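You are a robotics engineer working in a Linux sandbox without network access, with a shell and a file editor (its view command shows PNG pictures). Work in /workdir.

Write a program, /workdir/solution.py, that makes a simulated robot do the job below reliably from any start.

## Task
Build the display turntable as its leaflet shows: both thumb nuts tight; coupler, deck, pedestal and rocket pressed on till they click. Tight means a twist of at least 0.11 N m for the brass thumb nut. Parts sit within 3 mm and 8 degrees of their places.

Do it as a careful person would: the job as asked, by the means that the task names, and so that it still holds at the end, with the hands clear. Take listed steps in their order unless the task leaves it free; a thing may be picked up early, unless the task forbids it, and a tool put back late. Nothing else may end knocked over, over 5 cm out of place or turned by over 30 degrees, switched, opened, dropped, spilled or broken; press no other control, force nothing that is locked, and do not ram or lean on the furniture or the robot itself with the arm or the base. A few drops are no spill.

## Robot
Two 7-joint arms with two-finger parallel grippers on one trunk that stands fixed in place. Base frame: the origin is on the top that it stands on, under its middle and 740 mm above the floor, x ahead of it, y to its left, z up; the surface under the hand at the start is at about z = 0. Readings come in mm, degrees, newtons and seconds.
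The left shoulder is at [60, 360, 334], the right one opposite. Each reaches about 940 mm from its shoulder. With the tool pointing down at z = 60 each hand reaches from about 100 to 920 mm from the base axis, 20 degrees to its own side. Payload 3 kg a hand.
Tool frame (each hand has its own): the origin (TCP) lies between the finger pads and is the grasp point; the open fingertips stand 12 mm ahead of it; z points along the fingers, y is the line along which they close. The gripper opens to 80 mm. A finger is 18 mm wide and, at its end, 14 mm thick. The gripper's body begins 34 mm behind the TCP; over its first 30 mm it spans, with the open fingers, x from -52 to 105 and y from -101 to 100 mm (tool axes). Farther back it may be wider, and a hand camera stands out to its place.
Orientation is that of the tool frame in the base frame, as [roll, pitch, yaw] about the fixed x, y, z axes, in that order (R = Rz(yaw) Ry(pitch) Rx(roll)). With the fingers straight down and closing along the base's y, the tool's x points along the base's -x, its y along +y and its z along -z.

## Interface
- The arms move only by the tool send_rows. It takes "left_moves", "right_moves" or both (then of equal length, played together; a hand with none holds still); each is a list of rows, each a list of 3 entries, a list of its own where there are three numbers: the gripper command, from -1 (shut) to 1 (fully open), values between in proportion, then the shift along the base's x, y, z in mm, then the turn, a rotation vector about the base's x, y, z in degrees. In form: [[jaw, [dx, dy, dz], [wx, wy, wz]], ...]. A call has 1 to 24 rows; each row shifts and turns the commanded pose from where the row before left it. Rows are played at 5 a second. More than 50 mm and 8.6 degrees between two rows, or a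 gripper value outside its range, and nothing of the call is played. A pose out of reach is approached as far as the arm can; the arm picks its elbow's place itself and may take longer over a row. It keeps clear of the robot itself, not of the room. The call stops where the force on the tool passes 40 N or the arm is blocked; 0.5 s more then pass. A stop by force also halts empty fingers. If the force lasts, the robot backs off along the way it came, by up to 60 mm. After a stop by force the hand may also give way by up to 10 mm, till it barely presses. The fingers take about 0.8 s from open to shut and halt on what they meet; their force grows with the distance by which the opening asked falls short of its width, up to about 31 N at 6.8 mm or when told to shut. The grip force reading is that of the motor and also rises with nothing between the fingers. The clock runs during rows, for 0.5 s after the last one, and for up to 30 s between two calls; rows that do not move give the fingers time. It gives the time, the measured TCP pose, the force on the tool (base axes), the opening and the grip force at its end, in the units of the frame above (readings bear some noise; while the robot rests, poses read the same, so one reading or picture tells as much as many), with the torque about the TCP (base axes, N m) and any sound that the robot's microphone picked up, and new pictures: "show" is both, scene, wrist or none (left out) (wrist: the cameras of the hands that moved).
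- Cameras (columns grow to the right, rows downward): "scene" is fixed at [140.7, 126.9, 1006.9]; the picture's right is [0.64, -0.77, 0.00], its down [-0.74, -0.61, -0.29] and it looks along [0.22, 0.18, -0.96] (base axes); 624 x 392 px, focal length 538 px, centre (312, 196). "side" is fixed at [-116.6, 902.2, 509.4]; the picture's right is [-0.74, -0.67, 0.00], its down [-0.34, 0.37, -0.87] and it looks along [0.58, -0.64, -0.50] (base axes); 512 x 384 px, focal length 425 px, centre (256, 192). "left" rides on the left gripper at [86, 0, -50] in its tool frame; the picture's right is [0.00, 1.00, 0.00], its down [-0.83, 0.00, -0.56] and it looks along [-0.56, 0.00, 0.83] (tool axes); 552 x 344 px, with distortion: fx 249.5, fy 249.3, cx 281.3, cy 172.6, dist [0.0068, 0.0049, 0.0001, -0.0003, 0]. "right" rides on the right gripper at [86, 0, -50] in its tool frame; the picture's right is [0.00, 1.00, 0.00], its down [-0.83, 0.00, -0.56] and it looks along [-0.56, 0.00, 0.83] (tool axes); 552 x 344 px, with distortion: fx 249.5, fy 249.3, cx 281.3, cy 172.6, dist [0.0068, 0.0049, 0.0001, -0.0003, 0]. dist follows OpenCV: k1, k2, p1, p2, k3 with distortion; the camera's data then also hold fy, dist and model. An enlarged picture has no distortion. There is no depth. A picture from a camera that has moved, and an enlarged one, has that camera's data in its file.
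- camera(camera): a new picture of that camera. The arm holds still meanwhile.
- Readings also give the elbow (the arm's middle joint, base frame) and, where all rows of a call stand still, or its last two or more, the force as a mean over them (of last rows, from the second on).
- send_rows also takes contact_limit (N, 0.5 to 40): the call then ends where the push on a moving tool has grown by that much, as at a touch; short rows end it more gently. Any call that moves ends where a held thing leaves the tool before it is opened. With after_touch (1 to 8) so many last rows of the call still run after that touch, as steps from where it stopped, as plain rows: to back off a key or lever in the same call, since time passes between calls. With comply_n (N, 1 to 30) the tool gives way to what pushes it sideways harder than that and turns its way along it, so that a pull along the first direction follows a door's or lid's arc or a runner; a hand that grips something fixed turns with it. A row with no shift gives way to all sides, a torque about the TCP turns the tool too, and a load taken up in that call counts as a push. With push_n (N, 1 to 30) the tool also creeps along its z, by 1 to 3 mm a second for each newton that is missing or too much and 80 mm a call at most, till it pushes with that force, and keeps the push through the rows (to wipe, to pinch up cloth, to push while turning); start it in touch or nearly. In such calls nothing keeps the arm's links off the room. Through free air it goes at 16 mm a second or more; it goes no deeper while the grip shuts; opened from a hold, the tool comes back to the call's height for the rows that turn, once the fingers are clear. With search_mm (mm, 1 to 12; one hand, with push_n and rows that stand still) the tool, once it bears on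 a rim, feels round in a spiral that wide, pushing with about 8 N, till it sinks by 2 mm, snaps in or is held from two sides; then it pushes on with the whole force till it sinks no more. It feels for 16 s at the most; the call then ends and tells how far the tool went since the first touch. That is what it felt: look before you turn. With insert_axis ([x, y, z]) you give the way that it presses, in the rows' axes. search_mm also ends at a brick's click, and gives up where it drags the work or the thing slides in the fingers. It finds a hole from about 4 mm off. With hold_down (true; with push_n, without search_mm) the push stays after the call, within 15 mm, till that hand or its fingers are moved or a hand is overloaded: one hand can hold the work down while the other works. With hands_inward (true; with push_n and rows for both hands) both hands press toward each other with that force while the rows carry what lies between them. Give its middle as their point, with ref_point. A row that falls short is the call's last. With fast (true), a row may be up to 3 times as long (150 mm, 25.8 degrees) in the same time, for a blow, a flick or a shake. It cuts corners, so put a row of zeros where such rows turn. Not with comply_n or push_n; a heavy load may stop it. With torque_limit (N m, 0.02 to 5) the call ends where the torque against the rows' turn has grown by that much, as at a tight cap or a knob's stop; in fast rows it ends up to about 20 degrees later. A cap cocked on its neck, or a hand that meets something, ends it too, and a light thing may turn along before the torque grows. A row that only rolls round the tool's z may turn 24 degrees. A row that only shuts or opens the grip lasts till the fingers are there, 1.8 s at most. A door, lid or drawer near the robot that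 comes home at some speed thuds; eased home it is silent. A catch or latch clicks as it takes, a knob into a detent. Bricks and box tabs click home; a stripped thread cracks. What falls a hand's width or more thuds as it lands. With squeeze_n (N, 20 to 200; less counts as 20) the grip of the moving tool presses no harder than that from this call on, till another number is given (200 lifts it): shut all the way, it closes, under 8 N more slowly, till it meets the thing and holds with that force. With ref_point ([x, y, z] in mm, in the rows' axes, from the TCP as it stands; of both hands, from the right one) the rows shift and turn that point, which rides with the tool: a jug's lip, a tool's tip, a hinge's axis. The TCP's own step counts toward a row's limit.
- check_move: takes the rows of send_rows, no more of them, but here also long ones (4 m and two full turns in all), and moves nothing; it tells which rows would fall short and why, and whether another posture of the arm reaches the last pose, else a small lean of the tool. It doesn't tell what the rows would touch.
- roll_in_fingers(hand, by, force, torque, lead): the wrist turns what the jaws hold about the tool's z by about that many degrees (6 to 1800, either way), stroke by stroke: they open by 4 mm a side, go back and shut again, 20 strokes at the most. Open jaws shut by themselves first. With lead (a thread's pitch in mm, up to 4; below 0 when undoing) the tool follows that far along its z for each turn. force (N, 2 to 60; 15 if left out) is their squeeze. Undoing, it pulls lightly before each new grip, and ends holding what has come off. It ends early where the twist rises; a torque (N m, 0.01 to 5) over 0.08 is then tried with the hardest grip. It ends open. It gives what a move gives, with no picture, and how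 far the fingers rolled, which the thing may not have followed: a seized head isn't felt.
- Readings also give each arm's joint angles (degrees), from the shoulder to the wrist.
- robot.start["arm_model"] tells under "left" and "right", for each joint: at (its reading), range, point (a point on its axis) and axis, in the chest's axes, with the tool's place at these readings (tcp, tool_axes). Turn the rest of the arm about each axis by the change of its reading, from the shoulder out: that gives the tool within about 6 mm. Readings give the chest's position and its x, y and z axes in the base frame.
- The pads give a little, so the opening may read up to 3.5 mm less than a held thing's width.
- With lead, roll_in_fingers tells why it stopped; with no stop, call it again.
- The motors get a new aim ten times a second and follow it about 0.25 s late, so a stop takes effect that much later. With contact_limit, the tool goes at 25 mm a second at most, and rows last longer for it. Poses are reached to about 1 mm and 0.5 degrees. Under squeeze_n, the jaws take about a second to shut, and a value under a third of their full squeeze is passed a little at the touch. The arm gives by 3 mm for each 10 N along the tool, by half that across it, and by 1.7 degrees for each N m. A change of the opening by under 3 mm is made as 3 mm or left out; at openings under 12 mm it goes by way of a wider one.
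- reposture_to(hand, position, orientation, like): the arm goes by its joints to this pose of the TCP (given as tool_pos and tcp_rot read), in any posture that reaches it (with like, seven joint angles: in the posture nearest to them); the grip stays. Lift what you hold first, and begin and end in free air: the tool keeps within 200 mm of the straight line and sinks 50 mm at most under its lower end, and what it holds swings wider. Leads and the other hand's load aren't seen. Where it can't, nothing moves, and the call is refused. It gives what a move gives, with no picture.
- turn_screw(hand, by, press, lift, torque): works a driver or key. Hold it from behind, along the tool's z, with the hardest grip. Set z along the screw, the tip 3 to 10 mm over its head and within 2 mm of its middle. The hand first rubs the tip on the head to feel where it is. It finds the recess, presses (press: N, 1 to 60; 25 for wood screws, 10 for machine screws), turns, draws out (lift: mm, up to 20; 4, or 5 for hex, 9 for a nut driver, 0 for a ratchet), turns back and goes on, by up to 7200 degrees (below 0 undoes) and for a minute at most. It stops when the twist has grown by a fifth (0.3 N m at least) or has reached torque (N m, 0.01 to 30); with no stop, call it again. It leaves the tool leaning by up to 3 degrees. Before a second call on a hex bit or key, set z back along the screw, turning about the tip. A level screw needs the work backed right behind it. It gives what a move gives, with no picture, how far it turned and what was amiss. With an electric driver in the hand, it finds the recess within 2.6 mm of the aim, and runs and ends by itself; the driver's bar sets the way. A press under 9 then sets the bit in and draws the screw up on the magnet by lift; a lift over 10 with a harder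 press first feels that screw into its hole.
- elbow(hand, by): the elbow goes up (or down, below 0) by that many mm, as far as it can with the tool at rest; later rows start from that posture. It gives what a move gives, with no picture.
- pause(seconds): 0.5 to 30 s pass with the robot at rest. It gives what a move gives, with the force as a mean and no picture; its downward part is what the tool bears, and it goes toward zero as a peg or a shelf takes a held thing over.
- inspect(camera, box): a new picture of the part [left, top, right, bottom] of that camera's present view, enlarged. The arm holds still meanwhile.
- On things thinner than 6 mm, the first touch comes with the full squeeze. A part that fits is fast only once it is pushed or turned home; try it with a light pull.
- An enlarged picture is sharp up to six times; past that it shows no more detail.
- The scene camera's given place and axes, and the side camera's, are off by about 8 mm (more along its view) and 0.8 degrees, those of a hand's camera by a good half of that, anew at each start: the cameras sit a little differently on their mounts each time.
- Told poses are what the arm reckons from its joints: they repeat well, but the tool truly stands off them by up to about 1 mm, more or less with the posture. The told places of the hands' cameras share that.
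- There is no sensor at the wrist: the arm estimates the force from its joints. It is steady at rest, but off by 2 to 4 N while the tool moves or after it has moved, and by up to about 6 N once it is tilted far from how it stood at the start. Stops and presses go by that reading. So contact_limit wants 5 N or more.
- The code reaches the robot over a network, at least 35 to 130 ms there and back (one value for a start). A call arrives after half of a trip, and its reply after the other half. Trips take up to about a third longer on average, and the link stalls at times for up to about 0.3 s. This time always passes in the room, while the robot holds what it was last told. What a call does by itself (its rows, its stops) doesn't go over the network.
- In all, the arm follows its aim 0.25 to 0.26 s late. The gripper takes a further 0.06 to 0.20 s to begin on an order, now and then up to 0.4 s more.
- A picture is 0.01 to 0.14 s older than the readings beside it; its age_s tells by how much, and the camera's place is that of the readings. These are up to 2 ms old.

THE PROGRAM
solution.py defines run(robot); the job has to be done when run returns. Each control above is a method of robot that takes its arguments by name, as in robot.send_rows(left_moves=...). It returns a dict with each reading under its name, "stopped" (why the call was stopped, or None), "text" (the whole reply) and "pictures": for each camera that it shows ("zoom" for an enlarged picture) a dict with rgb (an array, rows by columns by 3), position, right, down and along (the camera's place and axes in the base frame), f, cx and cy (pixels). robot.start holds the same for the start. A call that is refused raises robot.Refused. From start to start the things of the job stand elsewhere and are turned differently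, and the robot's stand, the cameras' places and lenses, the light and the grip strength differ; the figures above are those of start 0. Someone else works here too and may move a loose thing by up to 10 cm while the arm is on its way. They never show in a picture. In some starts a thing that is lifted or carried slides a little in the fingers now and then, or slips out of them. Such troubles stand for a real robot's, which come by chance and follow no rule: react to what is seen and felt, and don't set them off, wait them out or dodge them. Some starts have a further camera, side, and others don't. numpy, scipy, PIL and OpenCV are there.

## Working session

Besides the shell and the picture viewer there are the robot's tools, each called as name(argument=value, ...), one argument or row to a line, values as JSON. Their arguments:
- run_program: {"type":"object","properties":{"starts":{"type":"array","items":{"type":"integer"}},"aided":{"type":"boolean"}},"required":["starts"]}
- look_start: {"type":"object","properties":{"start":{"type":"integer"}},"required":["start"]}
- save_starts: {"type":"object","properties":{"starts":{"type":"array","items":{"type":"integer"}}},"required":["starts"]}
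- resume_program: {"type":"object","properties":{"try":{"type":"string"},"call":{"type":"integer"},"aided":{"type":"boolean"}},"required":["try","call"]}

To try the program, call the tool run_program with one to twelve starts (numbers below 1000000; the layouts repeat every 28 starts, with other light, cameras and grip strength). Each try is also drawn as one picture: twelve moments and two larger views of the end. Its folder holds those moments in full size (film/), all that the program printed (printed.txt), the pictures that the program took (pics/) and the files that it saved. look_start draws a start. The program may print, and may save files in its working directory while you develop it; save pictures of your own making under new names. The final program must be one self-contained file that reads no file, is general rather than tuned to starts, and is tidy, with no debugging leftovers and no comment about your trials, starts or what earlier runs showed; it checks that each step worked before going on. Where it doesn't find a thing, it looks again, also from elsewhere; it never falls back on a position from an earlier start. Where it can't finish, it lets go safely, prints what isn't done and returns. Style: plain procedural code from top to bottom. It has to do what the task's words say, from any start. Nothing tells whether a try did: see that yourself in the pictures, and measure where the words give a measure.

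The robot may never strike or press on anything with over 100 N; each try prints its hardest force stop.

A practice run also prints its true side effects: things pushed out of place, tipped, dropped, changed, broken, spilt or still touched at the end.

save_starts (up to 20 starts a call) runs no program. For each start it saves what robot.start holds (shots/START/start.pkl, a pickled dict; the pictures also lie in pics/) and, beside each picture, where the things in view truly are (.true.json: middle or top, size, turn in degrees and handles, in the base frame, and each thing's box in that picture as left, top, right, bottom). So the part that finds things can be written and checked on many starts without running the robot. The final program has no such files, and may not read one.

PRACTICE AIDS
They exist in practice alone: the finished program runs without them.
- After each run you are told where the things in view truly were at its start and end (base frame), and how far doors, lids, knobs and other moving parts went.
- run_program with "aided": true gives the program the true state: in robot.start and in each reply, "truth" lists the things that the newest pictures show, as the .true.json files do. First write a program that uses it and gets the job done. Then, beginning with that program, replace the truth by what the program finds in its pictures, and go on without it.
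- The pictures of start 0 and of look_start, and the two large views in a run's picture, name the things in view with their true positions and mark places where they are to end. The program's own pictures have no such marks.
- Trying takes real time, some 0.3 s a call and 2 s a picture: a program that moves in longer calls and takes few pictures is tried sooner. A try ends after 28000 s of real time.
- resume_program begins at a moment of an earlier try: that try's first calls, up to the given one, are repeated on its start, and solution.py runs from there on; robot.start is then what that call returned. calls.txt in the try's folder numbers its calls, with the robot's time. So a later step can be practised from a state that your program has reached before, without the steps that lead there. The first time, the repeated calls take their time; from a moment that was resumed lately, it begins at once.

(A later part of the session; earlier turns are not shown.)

```bash
cd /workdir; wc -l src/*.py; cat build.sh
```

```text
   69 src/a_geometry.py
  126 src/b_shapes.py
   94 src/c_vision.py
   57 src/d_parts.py
  245 src/e_search.py
  208 src/f_arm.py
  215 src/g_planning.py
  128 src/h_motion.py
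  262 src/i_looking.py
  347 src/j_handling.py
   40 src/y_debug.py
   59 src/z_drop.py
 1850 total
#!/bin/bash
# ./build.sh -> solution.py with logging; ./build.sh final -> the tidy one
if [ "$1" = final ]; then cat src/[a-x]_*.py | grep -v '#dbg$' > solution.py; else cat src/[a-y]_*.py > solution.py; fi
python -m py_compile solution.py && wc -l solution.py
```

```bash
cd /workdir; cat src/a_geometry.py src/b_shapes.py src/c_vision.py
```

```text
"""Build the display turntable: spacers, motor, thumb nuts, roller posts, coupler, deck, pedestal, rocket.

Every part has a small solid model. The hand cameras find the parts by matching these models to the
pictures, and each move is checked against them before it is made. Lengths are in mm and angles in
degrees; a pose is a 4 x 4 matrix in the base frame.
"""
from itertools import product
from types import SimpleNamespace

import cv2
import numpy as np
from numpy.linalg import inv, norm
from scipy.spatial import ConvexHull, cKDTree
from scipy.spatial.transform import Rotation

UP = np.array([0.0, 0.0, 1.0])


def changed(record, **fields):
    return SimpleNamespace(**{**vars(record), **fields})


# ---------------------------------------------------------------- poses

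def unit(v):
    return v / np.maximum(norm(v, axis=-1, keepdims=True), 1e-9)


def cross(a, b):
    """As numpy's, but much quicker for small arrays."""
    return a.take((1, 2, 0), -1) * b.take((2, 0, 1), -1) - a.take((2, 0, 1), -1) * b.take((1, 2, 0), -1)


def frame(at=(0, 0, 0), turn=(0, 0, 0)):
    pose = np.eye(4)
    pose[:3, :3] = cv2.Rodrigues(np.radians(np.array(turn, float)))[0]
    pose[:3, 3] = at
    return pose


def spin(angle):
    return frame(turn=(0, 0, angle))


def raised(pose, height):
    return frame((0, 0, height)) @ pose


def pointing_down(at, yaw, pitch=0):
    """A tool pose. With a pitch above 0 the hand leans away from its camera, which then rides high."""
    return frame(at, (0, 0, yaw)) @ frame(turn=(0, 180 + pitch, 0))


def moved(pose, points):
    return np.asarray(points, float) @ pose[:3, :3].T + pose[:3, 3]


def turn_of(pose):
    return Rotation.from_matrix(pose[:3, :3]).as_rotvec(degrees=True)


def lean_of(pose):
    return np.degrees(np.arccos(np.clip(pose[2, 2], -1, 1)))


def apart(a, b):
    """The distance and the angle between two poses."""
    return norm(a[:3, 3] - b[:3, 3]), norm(turn_of(inv(a) @ b))


# ---------------------------------------------------------------- solid models

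def box(xs, ys, zs):
    return np.array([[x, y, z] for x in xs for y in ys for z in zs], float)


def ring(radius, z, at=(0, 0)):
    count = int(np.clip(4 * np.ceil(2.6 * np.sqrt(radius)), 16, 96))
    angle = np.arange(count) * 2 * np.pi / count
    radius *= 2 / (1 + np.cos(np.pi / count))
    return np.c_[at[0] + radius * np.cos(angle), at[1] + radius * np.sin(angle), np.full(count, float(z))]


def lathe(profile, at=(0, 0)):
    widest = max(radius for radius, _ in profile)
    return np.vstack([(ring(widest, 0) * radius / widest) + [*at, z] for radius, z in profile])


def fourfold(colour, points, first=0):
    return [(colour, moved(spin(first + 90 * k), points)) for k in range(4)]


def inside(planes, points):
    return (points @ planes[:, :3].T + planes[:, 3]).max(1) < 0


def edge_rows(a, b, normal_1, normal_2, step):
    """Points along an edge, each with the edge's way, its two face normals and its share of the length."""
    count = max(1, round(norm(b - a) / step))
    points = a + (np.arange(count)[:, None] + 0.5) / count * (b - a)
    return np.c_[points, np.tile([*unit(b - a), *normal_1, *normal_2, norm(b - a) / count], (count, 1))]


def make_shape(solids, marks=(), step=1.0):
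    """A model from convex solids (colour, corners) and flat marks (corners, normal).

    A solid without a colour takes up room and hides things, but is not looked for in a picture.
    """
    hulls = [ConvexHull(points) for _, points in solids]
    planes = [np.unique(hull.equations.round(5), axis=0) for hull in hulls]
    edges, skin = [np.zeros((0, 13))], []
    for k, ((colour, points), hull) in enumerate(zip(solids, hulls)):
        normals, rows = hull.equations[:, :3], []
        for i, (corners, neighbours) in enumerate(zip(hull.simplices, hull.neighbors)):
            n = int(np.ptp(points[corners], axis=0).max() / (3 * step)) + 1
            skin.append(np.array([(a, b, n - a - b) for a in range(n + 1) for b in range(n + 1 - a)]) @ points[corners] / n)
            rows += [edge_rows(*points[np.delete(corners, c)], normals[i], normals[j], step)
                     for c, j in enumerate(neighbours) if j > i and normals[i] @ normals[j] < 0.99999]
        rows = np.vstack(rows)
        for other in [planes[j] for j in range(len(solids)) if j != k and solids[j][0] == colour]:
            at, a, b = rows[:, :3], 0.3 * rows[:, 6:9], 0.3 * rows[:, 9:12]
            seam = (inside(other, at + a - b) | inside(other, at - a + b)) & ~inside(other, at + a + b)
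            rows = rows[~seam]
        if colour:
            edges.append(rows)
    for points, normal in marks:
        edges += [edge_rows(a, b, normal, normal, step) for a, b in zip(points, np.roll(points, -1, 0))]
    edges, skin = np.vstack(edges), np.vstack(skin)
    bend = (edges[:, 6:9] * edges[:, 9:12]).sum(1)
    corners = np.vstack([points for _, points in solids])
    middle = (corners.min(0) + corners.max(0)) / 2
    return SimpleNamespace(
        solids=solids, marks=list(marks), planes=planes, corners=corners, middle=middle,
        radius=norm(corners - middle, axis=1).max(), at=edges[:, :3], way=edges[:, 3:6], normal_1=edges[:, 6:9],
        normal_2=edges[:, 9:12], length=edges[:, 12], sharp=(bend < 0.8) | (bend > 0.99999),
        skin=skin[np.unique((skin / (2 * step)).round(), axis=0, return_index=True)[1]])


def joined(pieces):
    """One model of several pieces, each given as (shape, pose)."""
    return make_shape([(colour, moved(pose, points)) for shape, pose in pieces for colour, points in shape.solids],
                      [(moved(pose, points), pose[:3, :3] @ normal) for shape, pose in pieces for points, normal in shape.marks], 1.2)


def bore(radius, top):
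    return [(ring(radius, top), UP), (ring(radius, 0), -UP)]


TOP = 26.5
STUDS = [(14, 31.5), (14, -31.5)]
STUD_SOLIDS = [("black", lathe([(1.95, TOP), (1.95, 55.7), (1.3, 56.5)], at)) for at in STUDS]
FIN = np.array([[x, y, z] for x, z in ((8, 8.2), (22.1, -0.5), (22.1, 12.2), (11, 30)) for y in (-1, 1)])
SHAPES = {
    "plinth": make_shape(
        [(None, box((-90, 90), (-90, 90), (0, TOP - 0.5))), ("white", box((-88.8, 88.8), (-88.8, 88.8), (TOP - 0.3, TOP)))]
        + STUD_SOLIDS + fourfold("card", box((65, 71), (-6, 6), (TOP, TOP + 8.8)), 45), step=1.2),
    "spacer": make_shape([("blue", lathe([(6.2, 0), (6.2, 19.5)]))], bore(2.35, 19.5), 0.6),
    "motor": make_shape(
        [("teal", lathe([(24, 0), (24, 19.5)])), ("teal", lathe([(5.1, 19.5), (5.1, 25.5)], (-14, 0))),
         ("teal", lathe([(3.3, 25.5), (3.3, 34.7)], (-14, 0))), ("teal", box((18.5, 29.4), (-13.2, 13.2), (0.6, 18.4))),
         ("teal", box((29.4, 39.3), (-11.5, 11.5), (4, 18.4))), (None, box((39.3, 47), (-8, 8), (10, 12)))]
        + [("teal", np.r_[lathe([(5.9, 18), (5.9, 19.5)], (0, side * 31.2)), box((-9.5, 9.5), (side * 21.3,), (18, 19.5))])
           for side in (1, -1)], [(ring(2.37, 19.5, (0, side * 31.5)), UP) for side in (1, -1)], 0.8),
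    "nut": make_shape([("brass", lathe([(9, 3.7), (9, 12.7)])), ("brass", lathe([(6, 0), (6, 3.7)]))], bore(2.35, 12.7), 0.6),
    "post": make_shape(
        [("black", box((-10, 10), (-7, 7), (0, 24))),
         ("white", moved(frame((0, 0, 33), (90, 0, 0)), lathe([(7, -3.25), (8, -2.25), (8, 2.25), (7, 3.25)])))]
        + [("black", box((-4.8, 4.8), (side * 3.6, side * 6.8), (24, 36.5))) for side in (1, -1)], step=0.8),
    "coupler": make_shape(
        [("black", lathe([(8.4, 0), (8.4, 10.8)])), ("black", lathe([(10.4, 10.8), (10.4, 13.4)])),
         ("black", lathe([(4.9, 13.4), (4.9, 24.3), (3.7, 25.5)]))]
        + fourfold("black", box((9, 38), (-3.7, 3.7), (10.8, 13.4))), step=0.8),
    "deck": make_shape([("card", lathe([(80, 0), (80, 4)])), ("card", lathe([(15, 4), (15, 18.6)]))], step=1.5),
    "pedestal": make_shape(
        [("black", lathe([(21.9, 0), (21.9, 21), (14, 26.5)])), ("black", lathe([(14, 26.5), (14, 30)])),
         ("brass", lathe([(4, 30), (4, 40), (3, 41)]))], [(ring(15.3, 0), -UP)]),
    "rocket": make_shape(
        [("steel", lathe([(9.5, 0), (9.5, 11.6)])), ("white", lathe([(9.5, 11.6), (12.05, 22), (12.55, 40), (12.03, 58)])),
         ("red", lathe([(12.03, 58), (7.86, 74.8), (1.4, 86.6)]))] + fourfold("red", FIN), [(ring(4.33, 0), -UP)]),
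    "rack": make_shape([("black", box((-60.5, 60.5), (-13.5, 13.5), (0, 7.8)))]
                       + [(None, lathe([(1.55, 7.8), (1.55, 13.4)], (x, 0))) for x in (-45, -15, 15, 45)], step=1.2),
    "leaflet": make_shape([("white", np.array([[x, y + d, z] for x in (-210, 210) for y, z in ((-96, 0), (90, 265)) for d in (0, 2)]))],
                          step=4),
}


def finger_boxes(opening):
    """The room that the two fingers take up, as (low corner, high corner) in the tool frame."""
    half = opening / 2
    return np.array([np.sort([(-wide, side * half, back), (wide, side * (half + thick), front)], axis=0) for side in (1, -1)
                     for wide, thick, back, front in ((9.2, 14.5, -9, 11.8), (11, 27, -40, -9))])


def finger_shape(opening):
    return make_shape([(None, box(*corners.T)) for corners in finger_boxes(opening - 0.6)], step=5)

# ---------------------------------------------------------------- matching models to pictures

def project(view, points):
    seen = moved(inv(view.camera), points)
    return seen[..., :2] / np.maximum(seen[..., 2:], 1) * view.f + view.centre


def hidden(shape, points, eye):
    """Which points the shape hides from the eye; all in the shape's frame."""
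    rays = eye - points
    points = points + 0.4 * unit(rays)
    covered = np.zeros(len(points), bool)
    for (_, corners), planes in zip(shape.solids, shape.planes):
        middle = corners.mean(0)
        near = np.flatnonzero(norm(cross(middle - points, unit(rays)), axis=1) < norm(corners - middle, axis=1).max())
        slope = rays[near] @ planes[:, :3].T
        reach = -(points[near] @ planes[:, :3].T + planes[:, 3] + 0.03) / np.where(abs(slope) < 1e-9, 1e-9, slope)
        covered[near] |= np.where(slope < 0, reach, 0).max(1, initial=0) < np.where(slope >= 0, reach, 1).min(1, initial=1)
    return covered


def outline(view, shape, pose, screens=()):
    """The edge points of the shape that the view should show: their indices, pixels, normals and weights."""
    eye = moved(inv(pose), view.camera[:3, 3])
    front_1, front_2 = (((eye - shape.at) * normal).sum(1) > 0 for normal in (shape.normal_1, shape.normal_2))
    index = np.flatnonzero((front_1 != front_2) | (shape.sharp & front_1))
    pixels = project(view, moved(pose, shape.at[index]))
    index = index[((pixels > 4) & (pixels < view.size - 5)).all(1)]
    for screen, place in [(shape, pose), *view.screens, *screens]:
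        index = index[~hidden(screen, moved(inv(place) @ pose, shape.at[index]), moved(inv(place), view.camera[:3, 3]))]
    pixels = project(view, moved(pose, shape.at[index]))
    way = unit(project(view, moved(pose, shape.at[index] + 0.1 * shape.way[index])) - pixels)
    return index, pixels, way[:, ::-1] * [-1, 1], shape.length[index] * np.where((front_1 & front_2)[index], 0.4, 1)


def nearest_edges(view, pixels, normals, reach):
    """How far along its normal each pixel has a clear edge, and how clear that is (0 to 1)."""
    steps = np.arange(-reach - 1.5, reach + 1.6, 0.5)
    lines = pixels[:, None] + steps[None, :, None] * normals[:, None]
    beside = (normals[:, ::-1] * [1, -1])[:, None]
    colour = sum(cv2.remap(view.image, np.float32(lines + k * beside), None, cv2.INTER_LINEAR, borderMode=cv2.BORDER_REPLICATE)
                 for k in (-1.5, 0, 1.5)) / 3
    change, steps = norm(colour[:, 4:] - colour[:, :-4], axis=2), steps[3:-3]
    peak = (change[:, 1:-1] >= change[:, :-2]) & (change[:, 1:-1] > change[:, 2:])
    best = np.argmax(peak * np.sqrt(np.minimum(change[:, 1:-1], 60)) * np.exp(-0.7 * (steps / reach) ** 2), 1)
    each = np.arange(len(pixels))
    before, at, after = (change[each, best + k] for k in range(3))
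    fine = 0.25 * np.clip((before - after) / np.minimum(before - 2 * at + after, -1e-6), -1, 1)
    return steps[best] + fine, np.clip((at - 3) / 12, 0, 1) * peak[each, best]


def fit(views, shape, pose, spread, reach, axes=np.eye(3), about=None, screens=()):
    """Move the shape's outline onto the edges in the views; gives its pose and the share of the outline that matches.

    `spread` tells how far it is likely to be shifted along and turned round `axes`, at the model's point `about`.
    """
    pose, total, prior = pose.copy(), np.zeros(6), 1 / np.maximum(spread, 1e-3) ** 2
    for reach in np.geomspace(reach, 0.3, 6):
        pivot = moved(pose, shape.middle if about is None else about)
        rows, whole = [], 0
        for view in views:
            index, pixels, normals, weight = outline(view, shape, pose, screens)
            if len(index):
                points = moved(pose, shape.at[index])
                seen = moved(inv(view.camera), points)
                pixel_size = seen[:, 2] / view.f
                offset, clear = nearest_edges(view, pixels, normals, max(2, reach / np.median(pixel_size)))
                pull = np.c_[normals, -(normals * seen[:, :2]).sum(1) / seen[:, 2]] @ view.camera[:3, :3].T
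                rows.append(np.c_[pull @ axes, np.radians(cross(points - pivot, pull)) @ axes, offset * pixel_size,
                                  clear * weight, pixel_size])
                whole += weight.sum()
        if whole < 10:
            return pose, 0.0
        rows = np.vstack(rows)
        slopes, (offset, weight, pixel_size), step = rows[:, :6], rows[:, 6:].T, np.zeros(6)
        for share in (0.8, 0.5, 0.3, 0.25):
            scale = np.maximum(0.6 * pixel_size, reach * share)
            trust = 0.3 * weight / scale ** 2 / (1 + ((offset - slopes @ step) / scale) ** 2) ** 2
            step = np.linalg.solve(slopes.T @ (slopes * trust[:, None]) + np.diag(prior), slopes.T @ (trust * offset) - prior * total)
        total += step
        pose = frame(pivot + axes @ step[:3], axes @ step[3:]) @ frame(-pivot) @ pose
    return pose, float(weight[abs(offset - slopes @ step) < np.maximum(1.2 * pixel_size, 0.2)].sum() / whole)


def painted(view, shape, pose, colours, size, corner=(0, 0)):
    """A picture of the shape that holds, at each pixel, 1 + the place of its colour in `colours`."""
    canvas = np.zeros(size[::-1], np.uint8)
    solids = [(colour, moved(pose, points)) for colour, points in shape.solids if colour in colours]
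    for colour, points in sorted(solids, key=lambda solid: solid[1][:, 2].mean()):
        hull = cv2.convexHull(np.int32((project(view, points) - corner) * 16))
        cv2.fillConvexPoly(canvas, hull, colours.index(colour) + 1, cv2.LINE_8, 4)
    return canvas
```

```bash
cd /workdir; cat src/d_parts.py src/e_search.py
```

```text
# ---------------------------------------------------------------- what is known about the things

def grip(width, heights, closing=None, at=(0, 0), mounts=True):
    """A place for the middle of the pads. `closing` is the way across flat faces; a round grip has none."""
    return SimpleNamespace(width=width, heights=heights, closing=closing, at=at, mounts=mounts)


def end_grips(length):
    return [grip(length, (length / 2,), (0, 0, side), mounts=False) for side in (1, -1)]


def kind(colour, symmetry, rests=(), tops=(), grips=(), depth=0, clicks=False, most_slant=50, easy_slant=20):
    """What a kind of thing looks like and how it is handled.

    symmetry: how many turns round its axis look alike (0: all). rests: (tilt, roll) of its ways to lie.
    tops: (half length, half width, height) of what a part could fall on. depth: how far it slides onto its seat.
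    most_slant: how far the fingers may lean from its axis while it is mounted; up to easy_slant no regrasp is worth it.
    """
    return SimpleNamespace(colour=colour, symmetry=symmetry, rests=[(0, 0), *rests], tops=tops, grips=grips, depth=depth,
                           clicks=clicks, most_slant=most_slant, easy_slant=easy_slant)


KINDS = {
    "plinth": kind("white", 4, tops=[(90, 90, TOP)]),
    "leaflet": kind("white", 1),
    "rack": kind("black", 2, tops=[(60, 13, 7.8)]),
    "spacer": kind("blue", 0, [(90, 0)], depth=30, grips=[grip(12.4, (15.5, 17.5, 19.5)), *end_grips(19.5)]),
    "motor": kind("teal", 1, depth=10.5, grips=[
        grip(26.4, (11.5, 14, 17), (0, 1, 0), (30, 0)), grip(26.4, (11.5, 14, 17, 20), (0, -1, 0), (30, 0), mounts=False),
        grip(6.6, (35, 37.5, 40), at=(-14, 0), mounts=False)]),
    "nut": kind("brass", 0, [(90, 0), (180, 0)], depth=4, most_slant=3, grips=[grip(18, (12.5, 14, 15.5, 17, 7.5)), *end_grips(12.7)]),
    "post": kind("black", 2, [(90, 0), (90, 90)], depth=8.3, grips=[
        *(grip(20, (15.5, 18, 21), (side, 0, 0)) for side in (1, -1)), *(grip(14, (16, 21, 26), (0, side, 0)) for side in (1, -1))]),
    "coupler": kind("black", 4, depth=8, clicks=True, grips=[grip(9.8, (23, 25, 27, 28.5))]),
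    "deck": kind("card", 0, tops=[(70, 70, 4)], depth=11.8, clicks=True, grips=[grip(30, (13.5, 16, 18.5))]),
    "pedestal": kind("black", 0, [(90, 0)], depth=15, clicks=True, grips=[grip(43.8, (11.5, 14, 17)), grip(8, (40, 43), mounts=False)]),
    "rocket": kind("red", 4, [(102, 0), (95, 45)], depth=11, clicks=True, most_slant=62, easy_slant=62, grips=[grip(25, (46, 50, 54.5))]),
}
NUT_LOOSE, NUT_TIGHT, THREAD_PITCH, NUT_OPENING, NUT_TORQUE = 52.1, 47.9, 0.7, 24, 0.16
FREE_TURN = 2136  # so far a nut spins down its thread before it can touch the motor's ear


def leaflet_steps():
    """Each part with its seat on the plinth, in the leaflet's order. The nuts are gone over twice, as one can ease the other."""
    def steps(name, seats, turns=False, free_turn=0):
        return [SimpleNamespace(name=name, seat=seat, turns=turns, free_turn=free_turn) for seat in seats]

    def on_studs(height):
        return [frame((*stud, height)) for stud in STUDS]

    return (steps("spacer", on_studs(TOP)) + steps("motor", [frame((14, 0, 28))]) + steps("nut", on_studs(NUT_LOOSE))
            + steps("nut", on_studs(NUT_TIGHT), turns=True, free_turn=FREE_TURN) + steps("nut", on_studs(NUT_TIGHT), turns=True)
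            + steps("post", [spin(45 + 90 * k) @ frame((68, 0, 26.8), (0, 0, 90)) for k in range(4)])
            + steps("coupler", [frame((0, 0, 55))]) + steps("deck", [frame((0, 0, 68.7))])
            + steps("pedestal", [frame((0, 0, 72.5))]) + steps("rocket", [frame((0, 0, 102.4))]))


# ---------------------------------------------------------------- finding things by colour and outline

WOOD = np.array([170.0, 150.0, 112.0])
# Each colour as (log red/green, log blue/green, log brightness), less that of the wooden top: mean and spread.
COLOURS = {
    "wood": ((0, 0, -0.1), (0.025, 0.04, 0.35)), "card": ((0.08, -0.08, -0.1), (0.02, 0.03, 0.25)),
    "brass": ((0.1, -0.45, -0.25), (0.07, 0.14, 0.45)), "black": ((-0.1, 0.21, -0.7), (0.045, 0.075, 0.33)),
    "white": ((-0.125, 0.23, 0.42), (0.035, 0.05, 0.25)), "teal": ((-0.25, 0.23, 0.05), (0.07, 0.06, 0.35)),
    "blue": ((-0.35, 0.68, -0.6), (0.16, 0.18, 0.4)), "red": ((0.7, 0.15, -0.7), (0.28, 0.14, 0.45)),
    "steel": ((-0.12, 0.23, 0), (0.06, 0.08, 0.1)),
}
CELL = 4
GROUND = np.stack(np.meshgrid(np.arange(0, 760, CELL), np.arange(-600, 920, CELL), 0.0, indexing="ij"), -1)[:, :, 0]


def white_balance(views):
    """The gains for red, green and blue that give the wooden top in these views its usual colour."""
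    spots, samples = box(np.arange(130, 470, 5), np.arange(-200, 480, 5), [0]), []
    for view in views:
        pixels = np.int32(project(view, spots))
        samples.append(view.image[tuple(pixels[((pixels >= 0) & (pixels < view.size)).all(1)].T[::-1])])
    samples = np.vstack(samples) + 1
    tints = np.log(samples / samples[:, [1]])
    woody = np.ones(len(samples), bool)
    for limit in (0.15, 0.1, 0.07, 0.07):
        woody = norm(tints - np.median(tints[woody], axis=0), axis=1) < limit
    return np.float32(WOOD / np.median(samples[woody], axis=0))


def on_level(view, pixel, height):
    """The point at this height that the pixel shows."""
    ray = view.camera[:3, :3] @ np.r_[(pixel - view.centre) / view.f, 1]
    return view.camera[:3, 3] + ray * (height - view.camera[2, 3]) / min(ray[2], -0.1)


def pixels_per_mm(view):
    return view.f / norm(on_level(view, view.size / 2, 0) - view.camera[:3, 3])


def read_colours(view):
    """Give the view, for each colour, a map of how surely each pixel has it."""
    logs = np.log((view.image + 6) / (WOOD + 6))
    tint, brightness = logs[..., [0, 2]] - logs[..., [1]], logs[..., 1]
    is_wood = np.float32(norm(tint, axis=2) < 0.11)
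    level = cv2.GaussianBlur(brightness * is_wood, (0, 0), 25) / (cv2.GaussianBlur(is_wood, (0, 0), 25) + 0.01)
    features = np.dstack([tint, brightness - level])
    odds = {name: (1 + (((features - mean) / spread) ** 2).sum(2) / 6) ** -4.5 / np.prod(spread)
            for name, (mean, spread) in COLOURS.items()}
    total = sum(odds.values())
    view.colours = {name: np.float32(value / total) for name, value in odds.items()}
    for name in ("blue", "brass"):  # a long patch of these colours is a lead of another kit
        _, labels, patches, _ = cv2.connectedComponentsWithStats(np.uint8(view.colours[name] > 0.3))
        view.colours[name][(patches[:, 2:4].max(1)[labels] > 75 * pixels_per_mm(view)) & (labels > 0)] = 0
    view.clear = np.ones(is_wood.shape, np.float32)
    for shape, pose in view.screens:
        block_out(view, shape, pose)


def block_out(view, shape, pose):
    """Leave out of the search what this shape covers in the view."""
    view.clear[cv2.dilate(painted(view, shape, pose, [None, *COLOURS], view.size), np.ones((5, 5))) > 0] = 0


def rub_out_racks(view, things):
    """A rack is darker than the black parts; take its shade out of the view's black, so that a part lying on it stands out."""
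    brightness = view.image.mean(2)
    for rack in (thing for thing in things if thing.name == "rack"):
        covered = painted(view, rack.shape, rack.pose, ["black"], view.size) * (view.clear > 0)
        if covered.any():
            dark = brightness < 1.5 * np.percentile(brightness[covered > 0], 40)
            view.colours["black"][dark & (cv2.dilate(covered, np.ones((int(6 * pixels_per_mm(view)) | 1,) * 2)) > 0)] = 0


def bare_wood(views, spots):
    """For a grid of spots on the top: how surely some view shows bare wood there, or -1 where none sees it."""
    return np.max([cv2.remap(np.where(view.clear > 0, view.colours["wood"], -1), np.float32(project(view, spots)), None,
                             cv2.INTER_NEAREST, borderValue=-1) for view in views], axis=0)


def open_ground(views, known):
    """Which cells of the top bear nothing but what stands on these known points; even a thin lead takes a cell."""
    def narrowed(view):
        scale = pixels_per_mm(view)
        wood = cv2.erode(cv2.GaussianBlur(view.colours["wood"], (0, 0), scale), np.ones((int(10 * scale) + 1,) * 2))
        return changed(view, colours={"wood": wood})

    distance = cKDTree(known[known[:, 2] < 50, :2]).query(GROUND[..., :2], distance_upper_bound=20)[0]
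    return (bare_wood(map(narrowed, views), GROUND) > 0.35) | (distance < 14)


def find_leaflets(views, behind):
    """The leaning sheets farther off than `behind`: each hides a wide block of the top, with wood before and beside it."""
    wood = bare_wood(views, GROUND)
    deep, wide = 40 // CELL, 420 // CELL
    pattern = np.full((deep + 4, wide + 8), 3, np.float32)
    pattern[:4], pattern[4:, 4:-4] = 1, -0.8
    score = cv2.matchTemplate(np.where(wood < 0, 0, 2 * wood - 1), pattern / abs(pattern).sum(), cv2.TM_CCORR)
    score[:int(behind / CELL)] = 0
    leaflets = []
    while score.max() > 0.45:
        row, column = np.unravel_index(score.argmax(), score.shape)
        score[:, max(0, column - wide):column + wide] = 0
        pose = frame(GROUND[row + 4, column + 4] + (94, 208, 0), (0, 0, -90))
        leaflets.append(thing_at("leaflet", fit(views, SHAPES["leaflet"], pose, np.array([3, 3, 0, 0, 0, 3]), 8)[0]))
    return leaflets


def thing_at(name, pose, sureness=1.0, shape=None):
    return SimpleNamespace(name=name, shape=shape or SHAPES[name], tops=KINDS[name].tops, pose=pose, sureness=sureness)


def middle_of(thing):
    return moved(thing.pose, thing.shape.middle)


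def window(image, corner, size):
    return cv2.warpAffine(image, np.float32([[1, 0, -corner[0]], [0, 1, -corner[1]]]), tuple(map(int, size)), flags=cv2.INTER_NEAREST)


def match(view, shape, pose, colour, reach):
    """Slide the shape's coloured picture over the view. Gives the overlap (0 to 1) and the pose at the best place."""
    middle = moved(pose, shape.middle)
    scale = view.f / max(moved(inv(view.camera), middle)[2], 40)
    rim, reach = int(max(2, (2.5 + 0.04 * shape.radius) * scale)), int(reach * scale) + 1
    pixels = np.clip(project(view, moved(pose, shape.corners)), -reach - 150, view.size + reach + 150)
    corner = np.int32(pixels.min(0)) - rim - 1
    size = np.int32(pixels.max(0)) + rim + 2 - corner
    names = sorted({name for name, _ in shape.solids if name})
    canvas = painted(view, shape, pose, names, size, corner)
    clear = window(view.clear, corner - reach, size + 2 * reach)

    def total(name, mask):
        share = clear * window(view.colours[name], corner - reach, size + 2 * reach) if name else clear
        return cv2.matchTemplate(share, np.float32(mask), cv2.TM_CCORR)

    seen = total(None, canvas > 0)
    around = (cv2.dilate(canvas, cv2.getStructuringElement(cv2.MORPH_ELLIPSE, (2 * rim + 1,) * 2)) > 0) & (canvas == 0)
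    common = sum(total(name, canvas == k + 1) for k, name in enumerate(names))
    least = (0.9 if shape.radius < 70 else 0.6) * np.count_nonzero(canvas)
    overlap = common / (np.maximum(seen, least) + total(colour, around) + 1) * (seen > 0.8 * least)
    _, best, _, place = cv2.minMaxLoc(overlap)
    return best, frame(on_level(view, project(view, middle) + place - reach, middle[2]) - middle) @ pose


def settled(shape, pose, floor):
    return raised(pose, floor - moved(pose, shape.corners)[:, 2].min())


def ways_to_lie(name):
    """The poses in which the thing can rest, with its middle over the origin."""
    shape, known = SHAPES[name], KINDS[name]
    poses = []
    for tilt, roll in known.rests:
        span = 360 if tilt % 180 else 360 / known.symmetry if known.symmetry else 1
        for yaw in np.arange(0, span, np.clip(600 / shape.radius, 8, 20)):
            poses.append(settled(shape, spin(yaw) @ frame(turn=(0, tilt, 0)) @ spin(roll) @ frame(-shape.middle), 0))
    return poses


def floor_at(view, pixel, things):
    """The height of what a loose part seen at this pixel would rest on."""
    heights = [0.0]
    for thing in things:
        for half_x, half_y, height in thing.tops:
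            x, y, _ = abs(moved(inv(thing.pose), on_level(view, pixel, thing.pose[2, 3] + height + 8)))
            if x < half_x and y < half_y:
                heights.append(thing.pose[2, 3] + height)
    return max(heights)


def shrunk(view, scale):
    """The colour maps of the view at a smaller size."""
    small = {name: cv2.resize(image, None, fx=scale, fy=scale, interpolation=cv2.INTER_AREA)
             for name, image in [*view.colours.items(), (None, view.clear)]}
    return SimpleNamespace(camera=view.camera, f=view.f * scale, centre=(view.centre + 0.5) * scale - 0.5,
                           size=np.array(small[None].shape[::-1]), clear=small[None], colours=small)


def guesses(view, name, shape, supports):
    """The thing in those poses in which it would explain a patch of its colour in this view."""
    colour, poses = KINDS[name].colour, ways_to_lie(name)
    view = shrunk(view, min(1, 20 / (shape.radius * pixels_per_mm(view))))
    radius = shape.radius * pixels_per_mm(view)
    blurred = cv2.GaussianBlur(view.colours[colour] * view.clear, (0, 0), 0.25 * radius)
    peaks = (blurred >= cv2.dilate(blurred, np.ones((int(1.4 * radius) | 1,) * 2))) & (blurred > 0.15)
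    for pixel in np.argwhere(peaks)[np.argsort(-blurred[peaks])][:14, ::-1]:
        floor, tries = floor_at(view, pixel, supports) * UP, []
        for pose in poses:
            middle = moved(pose, shape.middle)
            pose = frame(on_level(view, pixel, (middle + floor)[2]) - middle) @ pose
            tries.append(match(view, shape, pose, colour, 0.8 * shape.radius))
        tries.sort(key=lambda entry: -entry[0])
        for overlap, pose in tries[:3]:
            if overlap > max(0.3, 0.9 * tries[0][0]):
                for reach in (0.3, 0.1):
                    pose = match(view, shape, pose, colour, reach * shape.radius)[1]
                yield thing_at(name, pose, overlap, shape)


def judged(views, thing):
    """The thing, fitted anew to the views that show it, with how sure that is (0 to 1)."""
    shape, known, middle = thing.shape, KINDS[thing.name], middle_of(thing)
    views = [view for view in views if (abs(project(view, middle) - view.size / 2) < view.size / 2).all()] or views
    turn = 8 if known.symmetry or abs(thing.pose[2, 2]) < 0.99 else 0
    pose, share = fit(views, shape, thing.pose, np.array([3, 3, 0, 0, 0, turn]), 2 + 0.04 * shape.radius)
    overlaps = [match(view, shape, pose, known.colour, 1)[0] for view in views]
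    wood = bare_wood(views, ring(shape.radius + 6, 0, middle)[None])
    standing = 1 if moved(pose, shape.corners)[:, 2].min() > 3 else min(1, 4 * np.mean(wood > 0.5))
    return changed(thing, pose=pose, share=share, sureness=standing * share * sum(overlaps) / max(1, np.count_nonzero(overlaps)))


def explained(view, thing, others):
    """Whether the others already account for most of the coloured patch where the thing is seen."""
    others = [other for other in others if (other.name == "rack") == (thing.name == "rack")]
    own, *taken = (painted(view, each.shape, each.pose, [KINDS[thing.name].colour], view.size) for each in [thing, *others])
    taken = cv2.dilate(np.max([0 * own, *taken], axis=0), np.ones((3, 3)))
    return taken[own > 0].sum() >= 0.55 * own.sum()


def near_enough(view, thing):
    """Whether the view is fine enough there to tell one thing from another."""
    return norm(middle_of(thing) - view.camera[:3, 3]) / view.f < max(1.5, thing.shape.radius / 30)


def detect(views, shapes, known=()):
    """The things of these kinds (name: shape) that the views show besides the known ones, the surest first."""
    found = [(judged([view], guess), view) for name, shape in shapes.items() for view in views
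             for guess in guesses(view, name, shape, known) if near_enough(view, guess) and not explained(view, guess, known)]
    things = []
    for thing, view in sorted(found, key=lambda entry: -entry[0].sureness):
        if thing.sureness > 0.2 and not explained(view, thing, [*known, *things]):
            things.append(judged(views, thing))
    return sorted([thing for thing in things if thing.sureness > 0.2], key=lambda thing: -thing.sureness)


def in_sight(view, thing, others):
    """Whether the view would show nearly all of the thing."""
    points = moved(thing.pose, thing.shape.corners)
    clear = cv2.remap(view.clear, np.float32(project(view, points))[None], None, cv2.INTER_NEAREST)[0] > 0
    for other in others:
        if other is not thing and clear.mean() > 0.85:
            clear &= ~hidden(other.shape, moved(inv(other.pose), points + 0.5 * UP), moved(inv(other.pose), view.camera[:3, 3]))
    return clear.mean() > 0.85 and near_enough(view, thing)
```

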